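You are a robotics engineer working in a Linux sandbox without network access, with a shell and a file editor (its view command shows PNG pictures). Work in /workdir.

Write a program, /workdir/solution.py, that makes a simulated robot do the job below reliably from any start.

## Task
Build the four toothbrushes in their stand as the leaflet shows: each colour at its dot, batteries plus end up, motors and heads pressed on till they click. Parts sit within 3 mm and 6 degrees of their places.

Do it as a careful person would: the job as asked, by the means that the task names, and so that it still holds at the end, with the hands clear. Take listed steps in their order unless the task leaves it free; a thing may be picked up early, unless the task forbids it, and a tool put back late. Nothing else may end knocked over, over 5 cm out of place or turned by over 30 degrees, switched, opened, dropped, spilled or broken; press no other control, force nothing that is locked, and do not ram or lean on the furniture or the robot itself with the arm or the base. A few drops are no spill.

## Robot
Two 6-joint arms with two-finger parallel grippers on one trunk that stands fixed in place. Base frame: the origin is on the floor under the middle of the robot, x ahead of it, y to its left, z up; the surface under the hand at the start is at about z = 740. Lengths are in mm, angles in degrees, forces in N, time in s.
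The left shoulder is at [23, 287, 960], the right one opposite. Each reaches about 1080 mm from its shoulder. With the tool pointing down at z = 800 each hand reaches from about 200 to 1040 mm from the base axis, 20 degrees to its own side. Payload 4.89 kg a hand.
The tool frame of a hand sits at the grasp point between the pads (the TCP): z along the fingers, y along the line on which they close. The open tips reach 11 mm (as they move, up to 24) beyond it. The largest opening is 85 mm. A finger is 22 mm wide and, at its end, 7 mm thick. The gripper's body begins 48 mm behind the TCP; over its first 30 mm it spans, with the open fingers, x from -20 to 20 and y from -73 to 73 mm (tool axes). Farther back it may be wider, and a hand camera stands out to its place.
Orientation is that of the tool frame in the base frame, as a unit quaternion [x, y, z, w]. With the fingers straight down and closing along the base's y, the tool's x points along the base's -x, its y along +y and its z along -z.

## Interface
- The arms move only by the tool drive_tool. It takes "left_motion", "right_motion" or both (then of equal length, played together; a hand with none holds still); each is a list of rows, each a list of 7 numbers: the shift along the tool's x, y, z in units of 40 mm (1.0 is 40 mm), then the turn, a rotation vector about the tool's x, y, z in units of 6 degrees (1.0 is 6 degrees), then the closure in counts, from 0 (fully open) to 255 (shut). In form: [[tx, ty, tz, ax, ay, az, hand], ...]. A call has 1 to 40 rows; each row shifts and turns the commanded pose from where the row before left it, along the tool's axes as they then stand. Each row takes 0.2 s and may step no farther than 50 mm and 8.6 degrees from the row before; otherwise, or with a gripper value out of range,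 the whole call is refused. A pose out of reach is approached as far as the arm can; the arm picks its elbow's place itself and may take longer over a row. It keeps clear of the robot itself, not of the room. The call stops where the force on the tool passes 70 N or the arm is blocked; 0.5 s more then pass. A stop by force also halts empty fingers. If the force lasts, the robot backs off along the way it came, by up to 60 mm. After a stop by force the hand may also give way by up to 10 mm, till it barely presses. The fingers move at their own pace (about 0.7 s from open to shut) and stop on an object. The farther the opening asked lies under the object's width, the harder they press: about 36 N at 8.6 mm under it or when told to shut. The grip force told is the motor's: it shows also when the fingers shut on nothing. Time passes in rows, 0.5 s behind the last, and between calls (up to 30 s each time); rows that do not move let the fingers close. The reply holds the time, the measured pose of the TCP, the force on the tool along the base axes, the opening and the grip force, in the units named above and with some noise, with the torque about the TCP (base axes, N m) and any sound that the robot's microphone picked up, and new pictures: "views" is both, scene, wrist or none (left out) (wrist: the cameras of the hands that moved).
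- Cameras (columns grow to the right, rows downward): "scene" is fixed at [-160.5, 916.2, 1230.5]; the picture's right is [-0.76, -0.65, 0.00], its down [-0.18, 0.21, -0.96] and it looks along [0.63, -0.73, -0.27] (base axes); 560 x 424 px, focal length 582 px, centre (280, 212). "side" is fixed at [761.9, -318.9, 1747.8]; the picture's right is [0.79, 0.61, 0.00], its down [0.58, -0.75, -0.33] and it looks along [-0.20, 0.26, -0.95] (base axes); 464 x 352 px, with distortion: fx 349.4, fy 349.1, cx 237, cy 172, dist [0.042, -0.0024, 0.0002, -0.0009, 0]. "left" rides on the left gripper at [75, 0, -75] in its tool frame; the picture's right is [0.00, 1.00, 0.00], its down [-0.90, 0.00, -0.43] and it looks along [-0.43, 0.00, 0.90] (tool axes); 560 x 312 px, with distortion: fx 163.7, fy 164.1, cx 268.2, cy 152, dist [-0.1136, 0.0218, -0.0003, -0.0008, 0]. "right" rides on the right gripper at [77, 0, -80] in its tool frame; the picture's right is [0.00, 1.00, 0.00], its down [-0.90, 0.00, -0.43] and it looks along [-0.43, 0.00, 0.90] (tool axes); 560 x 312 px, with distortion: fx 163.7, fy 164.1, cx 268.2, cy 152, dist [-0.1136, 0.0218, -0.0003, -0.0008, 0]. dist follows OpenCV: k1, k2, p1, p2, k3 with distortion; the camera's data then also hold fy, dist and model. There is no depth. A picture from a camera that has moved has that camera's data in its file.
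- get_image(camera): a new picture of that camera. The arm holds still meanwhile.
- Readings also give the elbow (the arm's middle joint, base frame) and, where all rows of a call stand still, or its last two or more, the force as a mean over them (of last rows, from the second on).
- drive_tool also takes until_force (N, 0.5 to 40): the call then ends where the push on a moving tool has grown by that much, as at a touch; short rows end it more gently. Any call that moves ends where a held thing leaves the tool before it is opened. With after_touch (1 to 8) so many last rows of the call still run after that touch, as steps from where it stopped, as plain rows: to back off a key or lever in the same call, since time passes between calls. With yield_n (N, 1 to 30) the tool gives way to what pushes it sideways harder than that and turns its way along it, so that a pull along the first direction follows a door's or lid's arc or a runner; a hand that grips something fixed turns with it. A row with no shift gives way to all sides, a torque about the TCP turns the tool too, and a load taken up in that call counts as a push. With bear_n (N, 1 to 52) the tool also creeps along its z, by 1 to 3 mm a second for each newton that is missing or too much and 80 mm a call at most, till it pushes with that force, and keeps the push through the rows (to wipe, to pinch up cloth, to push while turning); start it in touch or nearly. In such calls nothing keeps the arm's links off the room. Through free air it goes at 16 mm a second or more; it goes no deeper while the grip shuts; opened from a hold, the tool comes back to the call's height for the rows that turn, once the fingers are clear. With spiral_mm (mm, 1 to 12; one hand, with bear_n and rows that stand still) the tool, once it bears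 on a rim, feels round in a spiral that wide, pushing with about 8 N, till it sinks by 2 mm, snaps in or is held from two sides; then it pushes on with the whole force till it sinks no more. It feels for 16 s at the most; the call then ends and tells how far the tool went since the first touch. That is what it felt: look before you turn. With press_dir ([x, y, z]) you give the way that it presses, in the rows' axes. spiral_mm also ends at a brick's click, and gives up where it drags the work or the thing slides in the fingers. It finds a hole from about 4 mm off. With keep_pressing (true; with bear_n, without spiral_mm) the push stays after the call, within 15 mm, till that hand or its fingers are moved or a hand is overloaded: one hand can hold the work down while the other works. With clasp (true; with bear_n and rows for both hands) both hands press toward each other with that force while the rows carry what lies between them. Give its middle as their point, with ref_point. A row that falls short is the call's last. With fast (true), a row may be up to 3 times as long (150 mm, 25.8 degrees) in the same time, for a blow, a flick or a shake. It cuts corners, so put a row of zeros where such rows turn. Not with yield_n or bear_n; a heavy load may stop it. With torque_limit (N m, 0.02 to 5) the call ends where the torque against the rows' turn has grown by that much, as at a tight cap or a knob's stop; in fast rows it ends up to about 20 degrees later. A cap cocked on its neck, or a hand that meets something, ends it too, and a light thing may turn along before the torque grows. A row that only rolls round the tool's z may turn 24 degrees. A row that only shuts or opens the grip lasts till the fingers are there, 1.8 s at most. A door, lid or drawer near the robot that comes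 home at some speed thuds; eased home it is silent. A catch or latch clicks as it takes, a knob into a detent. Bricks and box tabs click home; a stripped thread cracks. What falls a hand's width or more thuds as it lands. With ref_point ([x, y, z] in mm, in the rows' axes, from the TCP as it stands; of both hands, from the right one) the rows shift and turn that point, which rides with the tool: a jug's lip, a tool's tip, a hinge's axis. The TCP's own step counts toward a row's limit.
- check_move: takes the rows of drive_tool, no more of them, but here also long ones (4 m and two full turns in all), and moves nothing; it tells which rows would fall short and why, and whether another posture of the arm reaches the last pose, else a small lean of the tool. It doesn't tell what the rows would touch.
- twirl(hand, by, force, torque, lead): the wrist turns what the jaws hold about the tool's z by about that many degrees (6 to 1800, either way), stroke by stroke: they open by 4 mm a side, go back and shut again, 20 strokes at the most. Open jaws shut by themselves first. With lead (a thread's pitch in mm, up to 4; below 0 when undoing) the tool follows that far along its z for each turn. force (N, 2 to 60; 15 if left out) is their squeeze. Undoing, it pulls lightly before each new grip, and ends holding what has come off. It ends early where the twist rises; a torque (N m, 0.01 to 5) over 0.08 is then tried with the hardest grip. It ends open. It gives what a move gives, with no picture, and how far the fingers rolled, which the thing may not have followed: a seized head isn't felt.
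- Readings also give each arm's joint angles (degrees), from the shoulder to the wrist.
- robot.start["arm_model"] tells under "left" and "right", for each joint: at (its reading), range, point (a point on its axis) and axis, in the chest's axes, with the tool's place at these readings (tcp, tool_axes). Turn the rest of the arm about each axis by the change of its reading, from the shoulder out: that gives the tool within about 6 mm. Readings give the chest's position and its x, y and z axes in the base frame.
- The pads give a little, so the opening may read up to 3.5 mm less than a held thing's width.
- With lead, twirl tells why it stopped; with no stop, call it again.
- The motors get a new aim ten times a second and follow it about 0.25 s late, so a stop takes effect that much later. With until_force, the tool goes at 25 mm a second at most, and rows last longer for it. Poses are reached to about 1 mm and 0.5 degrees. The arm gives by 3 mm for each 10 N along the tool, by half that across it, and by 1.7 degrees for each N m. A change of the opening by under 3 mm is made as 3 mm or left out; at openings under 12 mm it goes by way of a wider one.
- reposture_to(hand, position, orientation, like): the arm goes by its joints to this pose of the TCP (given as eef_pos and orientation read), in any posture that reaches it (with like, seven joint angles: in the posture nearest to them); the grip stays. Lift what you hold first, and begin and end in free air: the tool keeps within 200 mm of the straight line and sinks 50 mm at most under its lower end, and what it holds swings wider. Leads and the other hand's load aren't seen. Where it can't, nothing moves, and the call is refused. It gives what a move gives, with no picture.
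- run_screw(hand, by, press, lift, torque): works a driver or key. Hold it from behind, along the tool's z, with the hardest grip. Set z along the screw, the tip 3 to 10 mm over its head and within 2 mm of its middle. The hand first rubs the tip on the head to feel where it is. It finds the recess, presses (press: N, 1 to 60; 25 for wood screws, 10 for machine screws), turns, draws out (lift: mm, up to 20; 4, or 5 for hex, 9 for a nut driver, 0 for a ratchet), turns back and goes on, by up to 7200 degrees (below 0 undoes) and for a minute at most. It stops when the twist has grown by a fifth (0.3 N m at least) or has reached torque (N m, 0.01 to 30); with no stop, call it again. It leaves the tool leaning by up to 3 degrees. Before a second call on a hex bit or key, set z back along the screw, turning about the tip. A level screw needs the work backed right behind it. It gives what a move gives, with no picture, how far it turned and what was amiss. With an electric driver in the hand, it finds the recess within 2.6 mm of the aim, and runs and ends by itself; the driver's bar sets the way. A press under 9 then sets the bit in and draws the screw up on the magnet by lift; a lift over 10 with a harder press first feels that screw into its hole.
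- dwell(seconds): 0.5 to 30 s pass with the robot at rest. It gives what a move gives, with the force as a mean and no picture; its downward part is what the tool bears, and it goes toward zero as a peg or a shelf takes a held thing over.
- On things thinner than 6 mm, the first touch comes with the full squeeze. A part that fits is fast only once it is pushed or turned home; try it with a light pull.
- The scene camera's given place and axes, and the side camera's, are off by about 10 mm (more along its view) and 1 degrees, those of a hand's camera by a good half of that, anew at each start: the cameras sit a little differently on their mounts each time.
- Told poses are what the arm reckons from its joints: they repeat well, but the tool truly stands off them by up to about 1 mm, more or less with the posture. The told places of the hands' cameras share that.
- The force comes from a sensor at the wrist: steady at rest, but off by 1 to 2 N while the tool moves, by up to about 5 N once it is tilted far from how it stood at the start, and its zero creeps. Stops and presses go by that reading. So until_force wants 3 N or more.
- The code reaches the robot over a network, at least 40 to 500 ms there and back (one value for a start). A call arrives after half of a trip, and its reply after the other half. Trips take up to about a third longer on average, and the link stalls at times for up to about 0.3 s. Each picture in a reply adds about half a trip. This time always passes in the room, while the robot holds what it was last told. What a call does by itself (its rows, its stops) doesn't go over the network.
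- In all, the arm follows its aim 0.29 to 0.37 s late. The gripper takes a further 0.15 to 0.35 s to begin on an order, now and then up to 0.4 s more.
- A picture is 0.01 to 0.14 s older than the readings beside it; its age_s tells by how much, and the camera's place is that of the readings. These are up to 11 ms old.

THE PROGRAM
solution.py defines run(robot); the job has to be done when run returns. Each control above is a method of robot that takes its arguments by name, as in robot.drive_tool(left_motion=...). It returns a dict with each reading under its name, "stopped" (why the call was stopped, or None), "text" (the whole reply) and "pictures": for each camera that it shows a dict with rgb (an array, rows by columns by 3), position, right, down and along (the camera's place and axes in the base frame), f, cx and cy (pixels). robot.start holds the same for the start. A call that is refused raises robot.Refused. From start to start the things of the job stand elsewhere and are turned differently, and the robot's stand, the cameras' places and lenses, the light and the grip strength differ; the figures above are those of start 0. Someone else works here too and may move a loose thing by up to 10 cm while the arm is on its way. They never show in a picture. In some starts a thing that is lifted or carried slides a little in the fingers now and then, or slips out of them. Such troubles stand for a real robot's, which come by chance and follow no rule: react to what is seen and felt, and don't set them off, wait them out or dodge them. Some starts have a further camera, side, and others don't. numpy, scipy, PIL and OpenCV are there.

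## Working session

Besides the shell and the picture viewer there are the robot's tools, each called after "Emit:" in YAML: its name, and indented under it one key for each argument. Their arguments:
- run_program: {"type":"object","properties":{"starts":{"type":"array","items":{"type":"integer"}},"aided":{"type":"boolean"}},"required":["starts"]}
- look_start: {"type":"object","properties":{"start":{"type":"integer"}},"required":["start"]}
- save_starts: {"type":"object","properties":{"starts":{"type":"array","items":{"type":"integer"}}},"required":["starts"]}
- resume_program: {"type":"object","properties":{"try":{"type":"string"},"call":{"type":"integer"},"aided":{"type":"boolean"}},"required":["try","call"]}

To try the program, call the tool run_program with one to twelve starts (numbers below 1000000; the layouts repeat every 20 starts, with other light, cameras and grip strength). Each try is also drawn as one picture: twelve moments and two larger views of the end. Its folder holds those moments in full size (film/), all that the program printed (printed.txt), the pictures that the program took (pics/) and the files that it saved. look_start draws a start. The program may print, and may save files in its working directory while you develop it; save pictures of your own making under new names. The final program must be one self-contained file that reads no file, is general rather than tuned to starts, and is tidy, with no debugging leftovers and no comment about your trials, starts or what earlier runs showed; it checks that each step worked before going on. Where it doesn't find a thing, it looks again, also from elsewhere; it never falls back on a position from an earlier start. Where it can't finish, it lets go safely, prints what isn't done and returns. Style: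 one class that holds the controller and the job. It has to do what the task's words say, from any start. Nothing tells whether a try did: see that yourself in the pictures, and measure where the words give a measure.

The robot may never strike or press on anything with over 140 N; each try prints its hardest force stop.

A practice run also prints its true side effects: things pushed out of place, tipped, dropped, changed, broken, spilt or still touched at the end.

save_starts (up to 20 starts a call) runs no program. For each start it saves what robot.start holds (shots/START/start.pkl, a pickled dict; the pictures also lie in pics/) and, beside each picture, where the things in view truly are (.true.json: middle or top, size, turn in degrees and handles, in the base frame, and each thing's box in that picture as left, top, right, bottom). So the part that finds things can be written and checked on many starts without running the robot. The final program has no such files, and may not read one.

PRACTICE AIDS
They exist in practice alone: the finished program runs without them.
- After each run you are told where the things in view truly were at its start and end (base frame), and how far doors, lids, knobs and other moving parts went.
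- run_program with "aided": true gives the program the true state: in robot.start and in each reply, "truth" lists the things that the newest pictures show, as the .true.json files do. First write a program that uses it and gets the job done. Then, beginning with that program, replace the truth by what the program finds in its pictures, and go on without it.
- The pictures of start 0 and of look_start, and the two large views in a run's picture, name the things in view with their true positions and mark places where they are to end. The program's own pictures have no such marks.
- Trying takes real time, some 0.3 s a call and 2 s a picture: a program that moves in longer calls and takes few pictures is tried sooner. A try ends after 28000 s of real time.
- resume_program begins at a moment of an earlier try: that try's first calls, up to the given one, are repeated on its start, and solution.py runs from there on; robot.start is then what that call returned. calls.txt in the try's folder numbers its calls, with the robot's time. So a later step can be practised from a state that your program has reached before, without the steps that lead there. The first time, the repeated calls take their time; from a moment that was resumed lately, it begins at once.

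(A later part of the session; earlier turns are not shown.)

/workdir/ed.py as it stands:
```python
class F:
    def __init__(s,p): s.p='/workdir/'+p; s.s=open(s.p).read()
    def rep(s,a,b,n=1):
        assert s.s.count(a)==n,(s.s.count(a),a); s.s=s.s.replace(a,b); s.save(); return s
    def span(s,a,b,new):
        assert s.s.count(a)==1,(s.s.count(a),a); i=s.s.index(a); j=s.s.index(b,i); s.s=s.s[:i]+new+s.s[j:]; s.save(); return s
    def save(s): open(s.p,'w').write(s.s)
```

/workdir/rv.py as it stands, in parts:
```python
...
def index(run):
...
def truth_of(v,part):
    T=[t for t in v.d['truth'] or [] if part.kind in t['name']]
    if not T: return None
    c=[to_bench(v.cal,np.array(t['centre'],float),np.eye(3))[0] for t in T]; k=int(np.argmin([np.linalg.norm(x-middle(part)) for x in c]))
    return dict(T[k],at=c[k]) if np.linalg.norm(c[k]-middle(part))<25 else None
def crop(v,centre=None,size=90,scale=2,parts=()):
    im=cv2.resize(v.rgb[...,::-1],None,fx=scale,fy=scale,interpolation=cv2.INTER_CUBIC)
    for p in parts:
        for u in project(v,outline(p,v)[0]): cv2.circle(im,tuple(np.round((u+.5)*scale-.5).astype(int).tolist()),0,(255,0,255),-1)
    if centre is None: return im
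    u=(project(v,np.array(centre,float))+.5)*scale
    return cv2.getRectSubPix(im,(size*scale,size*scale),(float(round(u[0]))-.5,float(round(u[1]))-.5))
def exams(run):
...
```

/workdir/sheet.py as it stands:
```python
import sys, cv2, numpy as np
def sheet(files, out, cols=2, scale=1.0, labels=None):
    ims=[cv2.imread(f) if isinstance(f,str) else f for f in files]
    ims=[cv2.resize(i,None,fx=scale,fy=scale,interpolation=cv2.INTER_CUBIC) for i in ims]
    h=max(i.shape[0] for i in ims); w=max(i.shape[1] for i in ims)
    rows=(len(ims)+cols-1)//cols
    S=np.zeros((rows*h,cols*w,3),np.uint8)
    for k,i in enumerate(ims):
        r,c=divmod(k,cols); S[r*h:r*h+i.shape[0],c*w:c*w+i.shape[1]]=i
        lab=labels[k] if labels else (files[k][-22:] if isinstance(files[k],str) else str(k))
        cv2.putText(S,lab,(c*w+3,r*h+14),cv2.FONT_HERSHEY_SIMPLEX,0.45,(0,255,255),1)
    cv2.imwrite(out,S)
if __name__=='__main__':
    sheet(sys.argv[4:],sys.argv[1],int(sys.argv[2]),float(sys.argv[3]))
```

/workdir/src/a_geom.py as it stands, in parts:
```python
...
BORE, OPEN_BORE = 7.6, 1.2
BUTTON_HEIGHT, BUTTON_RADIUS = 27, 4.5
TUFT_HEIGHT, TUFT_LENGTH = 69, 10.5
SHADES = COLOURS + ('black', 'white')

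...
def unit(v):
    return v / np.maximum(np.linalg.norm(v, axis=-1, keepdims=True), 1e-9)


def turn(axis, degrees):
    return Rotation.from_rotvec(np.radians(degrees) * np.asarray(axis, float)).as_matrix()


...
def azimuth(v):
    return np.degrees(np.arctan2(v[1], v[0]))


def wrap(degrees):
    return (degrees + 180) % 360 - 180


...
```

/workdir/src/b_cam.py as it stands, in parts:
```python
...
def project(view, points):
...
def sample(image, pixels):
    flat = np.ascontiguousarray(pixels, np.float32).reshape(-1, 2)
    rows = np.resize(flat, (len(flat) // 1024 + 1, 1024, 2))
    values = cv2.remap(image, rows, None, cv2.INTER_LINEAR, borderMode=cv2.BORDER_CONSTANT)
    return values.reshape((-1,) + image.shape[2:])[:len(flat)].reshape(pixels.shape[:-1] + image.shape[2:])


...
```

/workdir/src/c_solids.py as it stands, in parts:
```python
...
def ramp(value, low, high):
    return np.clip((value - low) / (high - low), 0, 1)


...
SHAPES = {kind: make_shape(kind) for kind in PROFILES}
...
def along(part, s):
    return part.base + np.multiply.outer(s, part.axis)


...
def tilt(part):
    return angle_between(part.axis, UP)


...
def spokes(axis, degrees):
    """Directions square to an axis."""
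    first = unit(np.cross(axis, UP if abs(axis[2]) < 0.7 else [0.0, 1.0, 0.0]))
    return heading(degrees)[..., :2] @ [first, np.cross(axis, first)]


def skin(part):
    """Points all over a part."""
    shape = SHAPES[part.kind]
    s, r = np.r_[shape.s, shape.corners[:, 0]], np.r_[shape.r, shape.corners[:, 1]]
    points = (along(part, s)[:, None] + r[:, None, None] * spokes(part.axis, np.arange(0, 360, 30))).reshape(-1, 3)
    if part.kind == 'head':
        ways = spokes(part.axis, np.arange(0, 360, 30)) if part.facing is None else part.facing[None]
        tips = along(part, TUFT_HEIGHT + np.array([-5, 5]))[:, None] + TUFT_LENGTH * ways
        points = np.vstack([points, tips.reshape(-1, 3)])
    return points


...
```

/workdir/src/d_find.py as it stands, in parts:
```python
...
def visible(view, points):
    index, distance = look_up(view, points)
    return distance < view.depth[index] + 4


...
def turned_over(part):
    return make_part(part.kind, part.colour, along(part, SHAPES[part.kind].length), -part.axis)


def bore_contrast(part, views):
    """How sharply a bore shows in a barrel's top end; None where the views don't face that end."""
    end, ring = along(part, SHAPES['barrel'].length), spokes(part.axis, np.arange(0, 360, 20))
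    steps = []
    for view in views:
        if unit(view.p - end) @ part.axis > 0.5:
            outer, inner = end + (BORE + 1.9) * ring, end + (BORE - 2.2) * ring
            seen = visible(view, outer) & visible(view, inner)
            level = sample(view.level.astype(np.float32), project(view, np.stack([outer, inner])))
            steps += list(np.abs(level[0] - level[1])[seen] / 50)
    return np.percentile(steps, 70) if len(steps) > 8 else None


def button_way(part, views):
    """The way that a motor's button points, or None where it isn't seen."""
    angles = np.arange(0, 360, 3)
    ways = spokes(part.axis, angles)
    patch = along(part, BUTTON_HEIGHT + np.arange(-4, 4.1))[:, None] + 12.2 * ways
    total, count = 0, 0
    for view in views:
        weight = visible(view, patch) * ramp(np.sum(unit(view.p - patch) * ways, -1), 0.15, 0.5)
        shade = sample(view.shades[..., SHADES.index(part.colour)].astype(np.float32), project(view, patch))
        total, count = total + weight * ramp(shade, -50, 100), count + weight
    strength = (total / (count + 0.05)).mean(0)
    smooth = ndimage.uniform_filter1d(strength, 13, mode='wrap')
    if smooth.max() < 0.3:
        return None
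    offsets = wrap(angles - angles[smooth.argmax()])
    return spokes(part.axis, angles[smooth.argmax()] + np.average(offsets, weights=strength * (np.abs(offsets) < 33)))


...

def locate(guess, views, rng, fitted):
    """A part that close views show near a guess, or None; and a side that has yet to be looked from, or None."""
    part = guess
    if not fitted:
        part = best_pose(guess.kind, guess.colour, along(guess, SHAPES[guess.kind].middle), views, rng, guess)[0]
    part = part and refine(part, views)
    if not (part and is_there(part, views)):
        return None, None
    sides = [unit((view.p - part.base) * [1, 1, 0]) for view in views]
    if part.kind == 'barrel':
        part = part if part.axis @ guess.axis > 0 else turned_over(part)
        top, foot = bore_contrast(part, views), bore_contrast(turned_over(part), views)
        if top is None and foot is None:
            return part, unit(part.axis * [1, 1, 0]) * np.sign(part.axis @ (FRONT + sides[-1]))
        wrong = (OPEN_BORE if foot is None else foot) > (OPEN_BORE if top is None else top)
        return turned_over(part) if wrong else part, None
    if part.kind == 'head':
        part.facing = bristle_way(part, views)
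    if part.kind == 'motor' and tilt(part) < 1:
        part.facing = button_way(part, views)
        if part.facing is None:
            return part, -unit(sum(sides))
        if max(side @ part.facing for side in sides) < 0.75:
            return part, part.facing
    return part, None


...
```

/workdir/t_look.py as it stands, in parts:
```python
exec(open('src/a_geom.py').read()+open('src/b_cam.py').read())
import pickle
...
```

View /workdir/v/a.png

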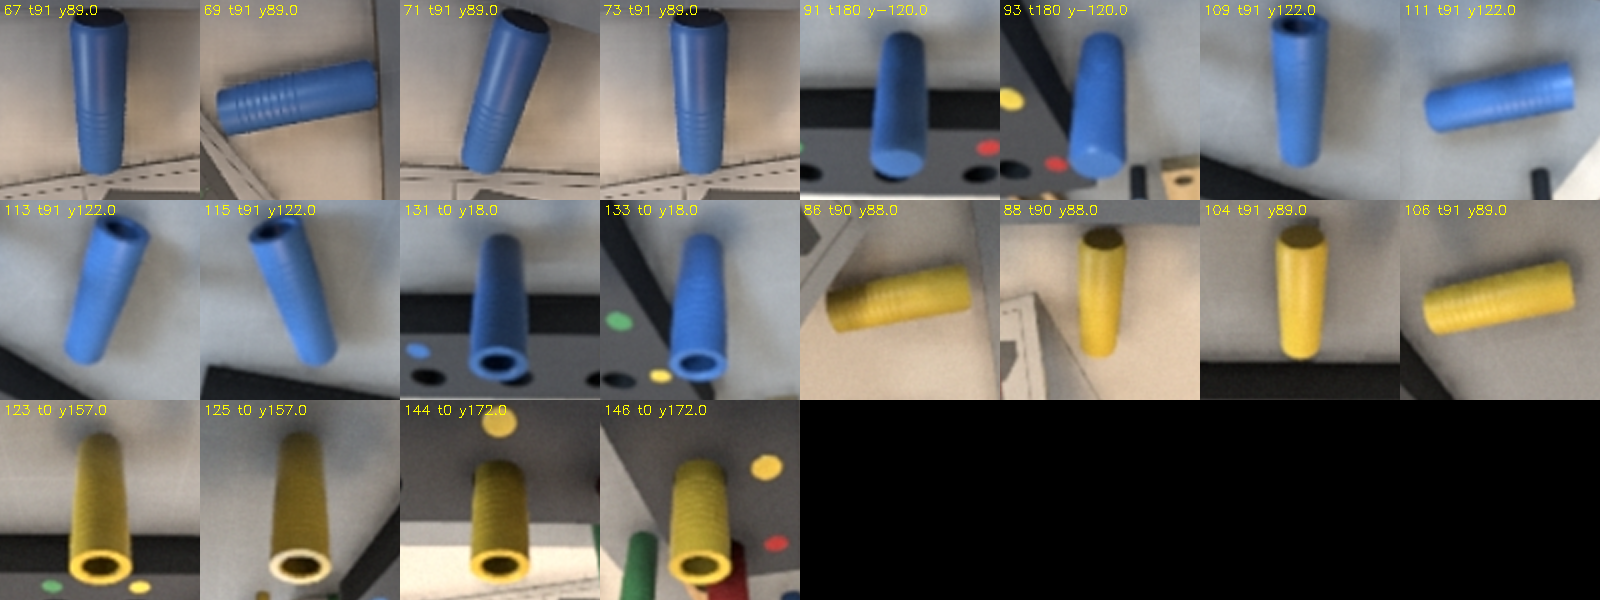

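```bash
cd /workdir && python3 - <<'E'
from ed import F
F('src/d_find.py').span("def bore_contrast","def button_way",'''def bore_contrast(part, views):
    """How much darker the middle of a barrel's top end is than its rim; None where no view faces that end."""
    end, ring = along(part, SHAPES['barrel'].length), spokes(part.axis, np.arange(0, 360, 15))
    rim, bore = end + (BORE + 1.9) * ring, end + np.vstack([2 * ring, 4.5 * ring])
    steps, weights = [], []
    for view in views:
        if unit(view.p - end) @ part.axis > 0.4 and visible(view, bore).mean() > 0.8:
            outer, inner = (sample(view.level.astype(np.float32), project(view, points)) for points in (rim, bore))
            steps.append((np.median(outer[visible(view, rim)]) - np.median(inner)) / 50)
            weights.append((unit(view.p - end) @ part.axis) ** 4)
    return np.average(steps, weights=weights) if steps else None


''')
E
cat > t1.py <<'E'
from rv import *
for run in ('013_start200','013_start201','013_start206','013_start210'):
  s=run[-3:]
  for e in exams(run):
    if e.key[0]!='barrel': continue
    V=[view(run,n) for n in e.ns]; t=truth_of(V[0],e.part)
    a,b=bore_contrast(e.part,V),bore_contrast(turned_over(e.part),V)
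    f=lambda x:'-' if x is None else f'{x:.2f}'
    s+=f" {e.key[1][0]}{e.ns[0]}:t{t['tilt']} {f(a)}/{f(b)}"
  print(s)
ims=[];lab=[]
for run in ('013_start200','013_start206'):
  for e in [e for e in exams(run) if e.key[0]=='head'][:6]:
    for n in e.ns:
        v=view(run,n); ims.append(crop(v,along(e.part,62),50,4)); t=truth_of(v,e.part); lab.append(f"{n} rel{wrap(t['yaw']-90-azimuth(v.p-e.part.base)):.0f}")
sheet(ims[:24],'v/a.png',8,1,lab[:24])
E
python3 t1.py
```

```text
200 b67:t91 -/- b91:t180 -/-0.05 b109:t91 0.45/- b131:t0 -/1.34 b149:t90 0.15/- b171:t180 -/-0.09 b189:t91 0.61/- b211:t0 -/1.29 b229:t90 0.12/- b252:t180 -/-0.08 b270:t91 0.57/- b292:t0 -/1.20 b310:t91 0.14/- b332:t180 -/-0.09 g352:t0 1.65/- g375:t0 1.65/- y379:t0 1.00/- y400:t0 1.54/- r441:t0 1.68/- r462:t0 2.37/- r487:t0 1.43/- y512:t0 1.44/- g537:t0 1.49/-
201 r61:t0 1.73/- r82:t0 1.72/- y86:t90 -/0.62 y104:t91 -/0.37 y123:t0 1.99/- y144:t0 1.51/- b148:t0 1.62/- b169:t0 1.48/- g173:t0 1.66/- g194:t0 1.64/- y219:t0 1.43/- g244:t0 1.46/- b269:t0 1.40/- r313:t0 1.48/-
206 y68:t0 1.96/- y89:t0 1.95/- g93:t0 2.22/- g114:t0 2.24/- b118:t0 2.10/- b139:t0 2.01/- r143:t0 2.10/- r164:t0 2.30/- r189:t0 2.03/- y214:t0 1.89/- g239:t0 1.90/- b265:t0 1.82/-
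210 r65:t0 2.03/- r86:t0 1.79/- y92:t0 -/1.60 g111:t0 1.83/- g132:t0 1.51/- y136:t91 -/0.63 y154:t180 -/-0.09 y173:t91 -/- y196:t0 1.80/- y217:t0 1.90/- b223:t0 1.51/- b245:t0 1.36/- r270:t0 1.81/- y297:t0 1.53/- g324:t0 1.47/- b351:t0 1.57/-
```

View /workdir/v/a.png

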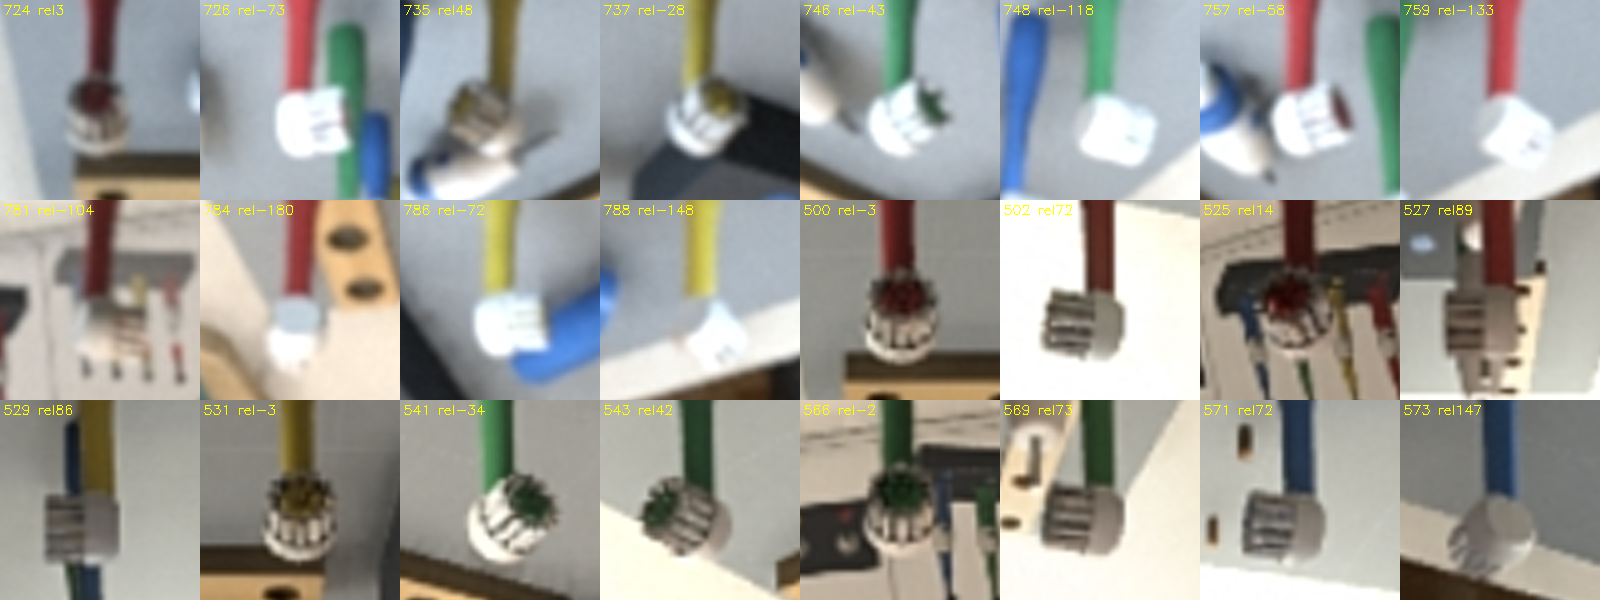

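```bash
cd /workdir && python3 - <<'E'
from ed import F
f=F('src/d_find.py')
f.span("def bore_contrast","def locate",'''def bore_contrast(part, views):
    """How much darker the middle of a barrel's top end is than its rim; None where no view faces that end."""
    end, steps, weights = along(part, SHAPES['barrel'].length), [], []
    for view in views:
        sight = unit(view.p - end)
        across = unit(np.cross(part.axis, sight))
        ring = np.array([turn(part.axis, angle + side) @ across for side in (0, 180) for angle in range(-30, 31, 10)])
        rim, bore = end + (BORE + 1.5) * ring, end + np.vstack([2 * ring, 4.5 * ring])
        if sight @ part.axis > 0.4 and visible(view, np.vstack([rim, bore])).mean() > 0.8:
            outer, inner = (sample(view.level.astype(np.float32), project(view, points)) for points in (rim, bore))
            steps.append((np.median(outer.reshape(2, -1), 1).min() - np.median(inner)) / 50)
            weights.append((sight @ part.axis) ** 6)
    return np.average(steps, weights=weights) if steps else None


def mark_way(part, views):
    """The way that a motor's button or a head's coloured tufts point, or None where they aren't seen."""
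    height, radius, size = MARKS[part.kind]
    angles = np.arange(0, 360, 3)
    ways = spokes(part.axis, angles)
    patch = along(part, height + np.linspace(-0.8, 0.8, 9) * size)[:, None] + radius * ways
    total, count = 0, 0
    for view in views:
        weight = visible(view, patch) * ramp(np.sum(unit(view.p - patch) * ways, -1), 0.15, 0.7) ** 2
        shade = sample(view.shades[..., SHADES.index(part.colour)].astype(np.float32), project(view, patch))
        total, count = total + weight * ramp(shade, -50, 100), count + weight
    strength = (total / (count + 0.02)).mean(0)
    smooth = ndimage.uniform_filter1d(strength, 13, mode='wrap')
    if smooth.max() < 0.3:
        return None
    offsets = wrap(angles - angles[smooth.argmax()])
    return spokes(part.axis, angles[smooth.argmax()] + np.average(offsets, weights=strength * (np.abs(offsets) < 36)))


''')
F('src/a_geom.py').rep("""BUTTON_HEIGHT, BUTTON_RADIUS = 27, 4.5
TUFT_HEIGHT, TUFT_LENGTH = 69, 10.5
""","""# The coloured marks that show a part's front, the button and the middle tufts: height, distance from the axis, radius.
MARKS = {'motor': (27, 12.2, 4.5), 'head': (69, 10.5, 3.5)}
""")
F('src/c_solids.py').rep("tips = along(part, TUFT_HEIGHT + np.array([-5, 5]))[:, None] + TUFT_LENGTH * ways","tips = along(part, MARKS['head'][0] + np.array([-5, 5]))[:, None] + MARKS['head'][1] * ways")
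E
cat > t1.py <<'E'
from rv import *
f=lambda x:'-' if x is None else f'{x:.2f}'
RUNS=('013_start200','013_start201','013_start206','013_start210')
for run in RUNS:
  s=run[-3:]; st=[]
  for e in exams(run):
    if e.key[0]!='barrel': continue
    V=[view(run,n) for n in e.ns]; t=truth_of(V[0],e.part)
    a,b=bore_contrast(e.part,V),bore_contrast(turned_over(e.part),V)
    if t['tilt']>5: s+=f" {e.key[1][0]}{e.ns[0]}:t{t['tilt']} {f(a)}/{f(b)}"
    else: st.append(a or b)
  print(s,'standing',np.min(st).round(2))
for kind in ('head','motor'):
 for run in RUNS:
  s=kind+run[-3:]
  for e in exams(run):
    if e.key[0]!=kind or tilt(e.part)>5: continue
    V=[view(run,n) for n in e.ns]; t=truth_of(V[0],e.part); w=mark_way(e.part,V)
    if t is None: continue
    rel=min(abs(wrap(t['yaw']-90-azimuth(v.p-e.part.base))) for v in V)
    s+=f" {e.key[1][0]}{e.ns[0]}@{rel:.0f}:"+('None' if w is None else f"{wrap(azimuth(w)-t['yaw']+90):.1f}")
  print(s)
E
python3 t1.py
```

```text
200 b67:t91 -/- b91:t180 -/-0.04 b109:t91 0.50/- b149:t90 0.04/- b171:t180 -/-0.05 b189:t91 0.61/- b229:t90 0.04/- b252:t180 -/-0.04 b270:t91 0.51/- b310:t91 0.07/- b332:t180 -/-0.04 standing 1.01
201 y86:t90 -/0.45 y104:t91 -/0.21 standing 1.34
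206 standing 1.66
210 y136:t91 -/0.55 y154:t180 -/-0.05 y173:t91 -/- standing 1.33
head200 r724@3:1.1 y735@28:1.6 g746@43:None r757@58:None r781@104:None y786@72:None y810@16:None g814@73:None g825@33:-2.6 g850@19:0.4
head201 r817@15:3.1 r843@1:-1.0 g847@0:1.5 g873@0:-2.9 b878@0:1.4 b903@2:1.4
head206 r500@3:1.1 r525@14:-1.8 y529@3:1.5 g541@34:1.9 g566@2:0.4 b571@72:None b596@3:0.2 y600@18:0.1 y625@2:0.8
head210 y1025@0:0.7 y1050@15:-2.9 g1054@29:-2.6 b1065@31:1.5 b1091@0:-0.4 g1095@75:-151.0 g1119@3:-1.9
motor200 r562@25:-2.9 r586@35:-1.5 g611@28:-3.1 g633@17:-1.5 g658@42:0.4 y687@34:0.9 y716@17:1.8
motor201 y339@0:-0.4 y361@29:None y384@14:1.9 y407@1:0.8 y430@59:None y452@30:None y475@28:None y498@13:None y520@3:-2.6 y543@17:None y566@31:None y589@46:None y613@13:None b655@23:0.2 b681@13:0.3 r705@21:-0.3 r735@46:None g784@26:-0.3 g810@13:0.1
motor206 g273@4:-0.2 g299@19:2.0 b321@44:None b344@14:-1.8 b371@28:0.3 y394@69:None y416@9:2.8 y444@39:1.0 r470@29:0.7 r494@27:-0.3
motor210 g355@45:None g377@30:0.1 g402@28:-1.0 y424@30:None y446@0:None y469@46:None y492@30:None y515@61:None y538@29:None y562@15:0.7 y587@29:-1.5 b623@66:None b647@22:0.9 b672@27:-0.1 r707@2:0.6
```

```bash
cd /workdir && grep -n "advance motor/yellow" -A14 runs/013_start201/log.txt | grep "plan\|examined\|locate" | cut -c1-170 | sed -n '1,14p'; echo; grep -n "SETBACK" -B7 runs/013_start210/log.txt | grep -v "steer\|locate" | cut -c1-170 | sed -n '1,48p'
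```

```text
202-[322 t630 r678]   locate True d(0.3,0.0,-0.2) met0.86 like1.85  
203-[322 t630 r679]  examined motor/yellow right [320, 322] mot:y m(24.5,-357.5,8.0) t72.2 a97  | true d(0.4,-0.8,0.4) t72 yaw-146.0
204-[322 t630 r679]  plan right m-0.2 slant40 roll-0 down32 open40 gap8.6 {'upright': True, 'spot': '(-120,0,0)', 'yaw': 0.0, 'cost': 0.0}
214-[341 t677 r731]   locate True d(-1.5,0.3,-1.6) met0.73 like1.23  more
215-[343 t686 r739]   locate True d(0.2,-0.0,-0.0) met0.72 like1.16  more
216-[345 t689 r742]   locate True d(0.0,0.0,-0.0) met0.69 like1.07  more
217-[345 t689 r742]  examined motor/yellow left [339, 341, 343, 345] mot:y m(-122.2,1.1,36.5) t0.0  | true d(0.7,-1.0,-0.6) t0 yaw150.0
218-[345 t689 r742]  plan left m-0.0 slant0 roll-0 down0 open40 gap11.8 {'upright': True, 'spot': '(-120,0,0)', 'yaw': 0.0, 'cost': 0.0}
228-[363 t726 r782]   locate True d(0.3,0.3,0.2) met0.79 like1.05  more
229-[365 t734 r789]   locate True d(0.0,-0.2,-0.0) met0.80 like1.25  more
230-[368 t746 r799]   locate True d(0.1,-0.1,0.0) met0.80 like1.24  more
231-[368 t746 r799]  examined motor/yellow left [361, 363, 365, 368] mot:y m(-118.3,-0.6,36.5) t0.0  | true d(-0.2,-0.3,-0.6) t0 yaw166.0
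232-[368 t746 r799]  plan left m-0.0 slant0 roll-0 down0 open40 gap11.8 {'upright': True, 'spot': '(-120,0,0)', 'yaw': 0.0, 'cost': 0.0}
242-[386 t784 r838]   locate True d(-0.3,0.4,-0.2) met0.79 like1.04  more

376-[594 t1268 r1405]  examined motor/yellow right [587, 589, 591, 594] mot:y m(-0.1,29.2,110.4) t0.0  | true d(-0.2,-0.1,1.4) t0 yaw-91.0
377-[594 t1268 r1407] == advance motor/red
379-[599 t1284 r1422]  examined motor/red right [596, 599] mot:r m(69.0,-197.9,11.8) t90.2 a56  | true d(-0.3,0.1,0.0) t91 yaw136.0
380-[599 t1284 r1423]  plan right m-3.9 slant40 roll14 down52 open40 gap3.5 {'upright': True, 'spot': '(-120,0,0)', 'yaw': 0.0, 'cost': 0.0}
381:[599 t1284 r1423]  SETBACK the right arm finds no way there
382-[599 t1284 r1425] == advance motor/red
384-[603 t1294 r1434]  examined motor/red right [601, 603] mot:r m(69.2,-198.0,12.2) t89.2 a56  | true d(-0.5,0.2,-0.4) t91 yaw136.0
385-[603 t1294 r1434]  plan right m-3.8 slant40 roll14 down51 open40 gap3.7 {'upright': True, 'spot': '(-120,0,0)', 'yaw': 0.0, 'cost': 0.0}
386:[603 t1294 r1434]  SETBACK the right arm finds no way there
--
434-[668 t1441 r1626]   grip 32 F(0.1,0.2,1.3) w32.3 tcp(0.1,-91.8,108.9)
436-[674 t1451 r1636]  examined motor/blue right [672, 674] mot:b m(0.7,-90.5,110.0) t0.0 f177.7  | true d(-1.0,0.7,1.8) t0 yaw-92.0
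437-[674 t1451 r1636] == advance motor/red
439-[678 t1462 r1646]  examined motor/red right [676, 678] mot:r m(69.1,-197.9,11.9) t89.7 a56  | true d(-0.4,0.0,-0.1) t91 yaw137.0
440-[678 t1462 r1647]  plan right m-3.8 slant40 roll14 down51 open40 gap3.5 {'upright': True, 'spot': '(-100,-20,0)', 'yaw': 0.0, 'cost': 0.0}
441:[678 t1462 r1647]  SETBACK the right arm finds no way there
442-[678 t1462 r1647] == advance motor/red
444-[683 t1476 r1664]  examined motor/red right [680, 683] mot:r m(69.1,-197.8,11.8) t90.1 a56  | true d(-0.4,-0.0,0.0) t91 yaw137.0
445-[683 t1476 r1665]  plan right m-3.7 slant40 roll14 down52 open40 gap3.5 {'upright': True, 'spot': '(-140,0,0)', 'yaw': 0.0, 'cost': 0.0}
446:[683 t1476 r1665]  SETBACK the right arm finds no way there
--
478-[726 t1576 r1797]   bear 24  F(-2.5,1.3,23.4) w23.9 foot(0.95,89.03,74.69) t0.5
479-[727 t1578 r1803]   bear 3  F(0.2,-0.4,3.7) w23.9 foot(0.68,89.31,74.99) t0.4
480-[728 t1579 r1806]   grip 32 F(0.3,-0.1,0.9) w32.3 tcp(1.2,89.6,108.0)
484-[738 t1606 r1831]  LOSE motor/red (0.8,89.1,110.6) examine
485:[738 t1606 r1831]  SETBACK the red motor is not where it was
486-[738 t1606 r1831] == advance motor/red
487-[744 t1620 r1846]  pick_out [('motor/red', 'None')]
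488-[744 t1620 r1846]  search_all motor/red
489-[749 t1635 r1859]   off aim F(-0.2,-0.2,0.6) w85.3 tcp(113.3,416.9,145.7)
490-[763 t1657 r1880]   off aim F(-0.2,-0.1,0.4) w85.3 tcp(-269.6,558.7,306.6)
491-[769 t1672 r1893]   off aim F(-0.2,0.6,1.5) w85.3 tcp(85.6,-395.0,145.6)
492-[781 t1690 r1912]  pick_out [('motor/red', 'None'), ('head/red', 'hea:r m(-108.1,-314.9,37.7) t0.0'), ('head/yellow', 'hea:y m(-108.2,-164.7,37.7) t0.0'), ('head/gree
493:[781 t1690 r1912]  SETBACK the red motor is not to be found
494-[781 t1690 r1912] == advance motor/red
495-[781 t1690 r1912]  search_all motor/red
496-[815 t1757 r1979]  pick_out [('motor/red', 'None'), ('head/red', 'hea:r m(-107.9,-314.9,37.7) t0.0'), ('head/yellow', 'hea:y m(-108.0,-165.2,37.7) t0.0'), ('head/gree
497:[815 t1757 r1979]  SETBACK the red motor is not to be found
498-[815 t1757 r1979] == advance motor/red
499-[815 t1757 r1979]  search_all motor/red
500-[848 t1822 r2041]   off aim F(0.0,0.8,1.5) w85.3 tcp(-110.6,-401.0,146.0)
501-[850 t1823 r2045]  pick_out [('motor/red', 'None'), ('head/red', 'hea:r m(-108.2,-315.0,37.7) t0.0'), ('head/yellow', 'hea:y m(-108.1,-164.8,37.7) t0.0'), ('head/gree
502:[850 t1823 r2045]  SETBACK the red motor is not to be found
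503-[850 t1823 r2045] == advance motor/red
504-[850 t1823 r2045]  search_all motor/red
505-[884 t1890 r2109]  pick_out [('motor/red', 'None'), ('head/red', 'hea:r m(-108.1,-315.0,37.7) t0.0'), ('head/yellow', 'hea:y m(-108.1,-164.9,37.7) t0.0'), ('head/gree
506:[884 t1890 r2109]  SETBACK the red motor is not to be found
507-[884 t1890 r2109] == advance motor/red
```

```bash
cd /workdir && wc -l src/*.py
```

```text
  151 src/a_geom.py
  112 src/b_cam.py
  272 src/c_solids.py
  421 src/d_find.py
  661 src/e_job.py
 1617 total
```

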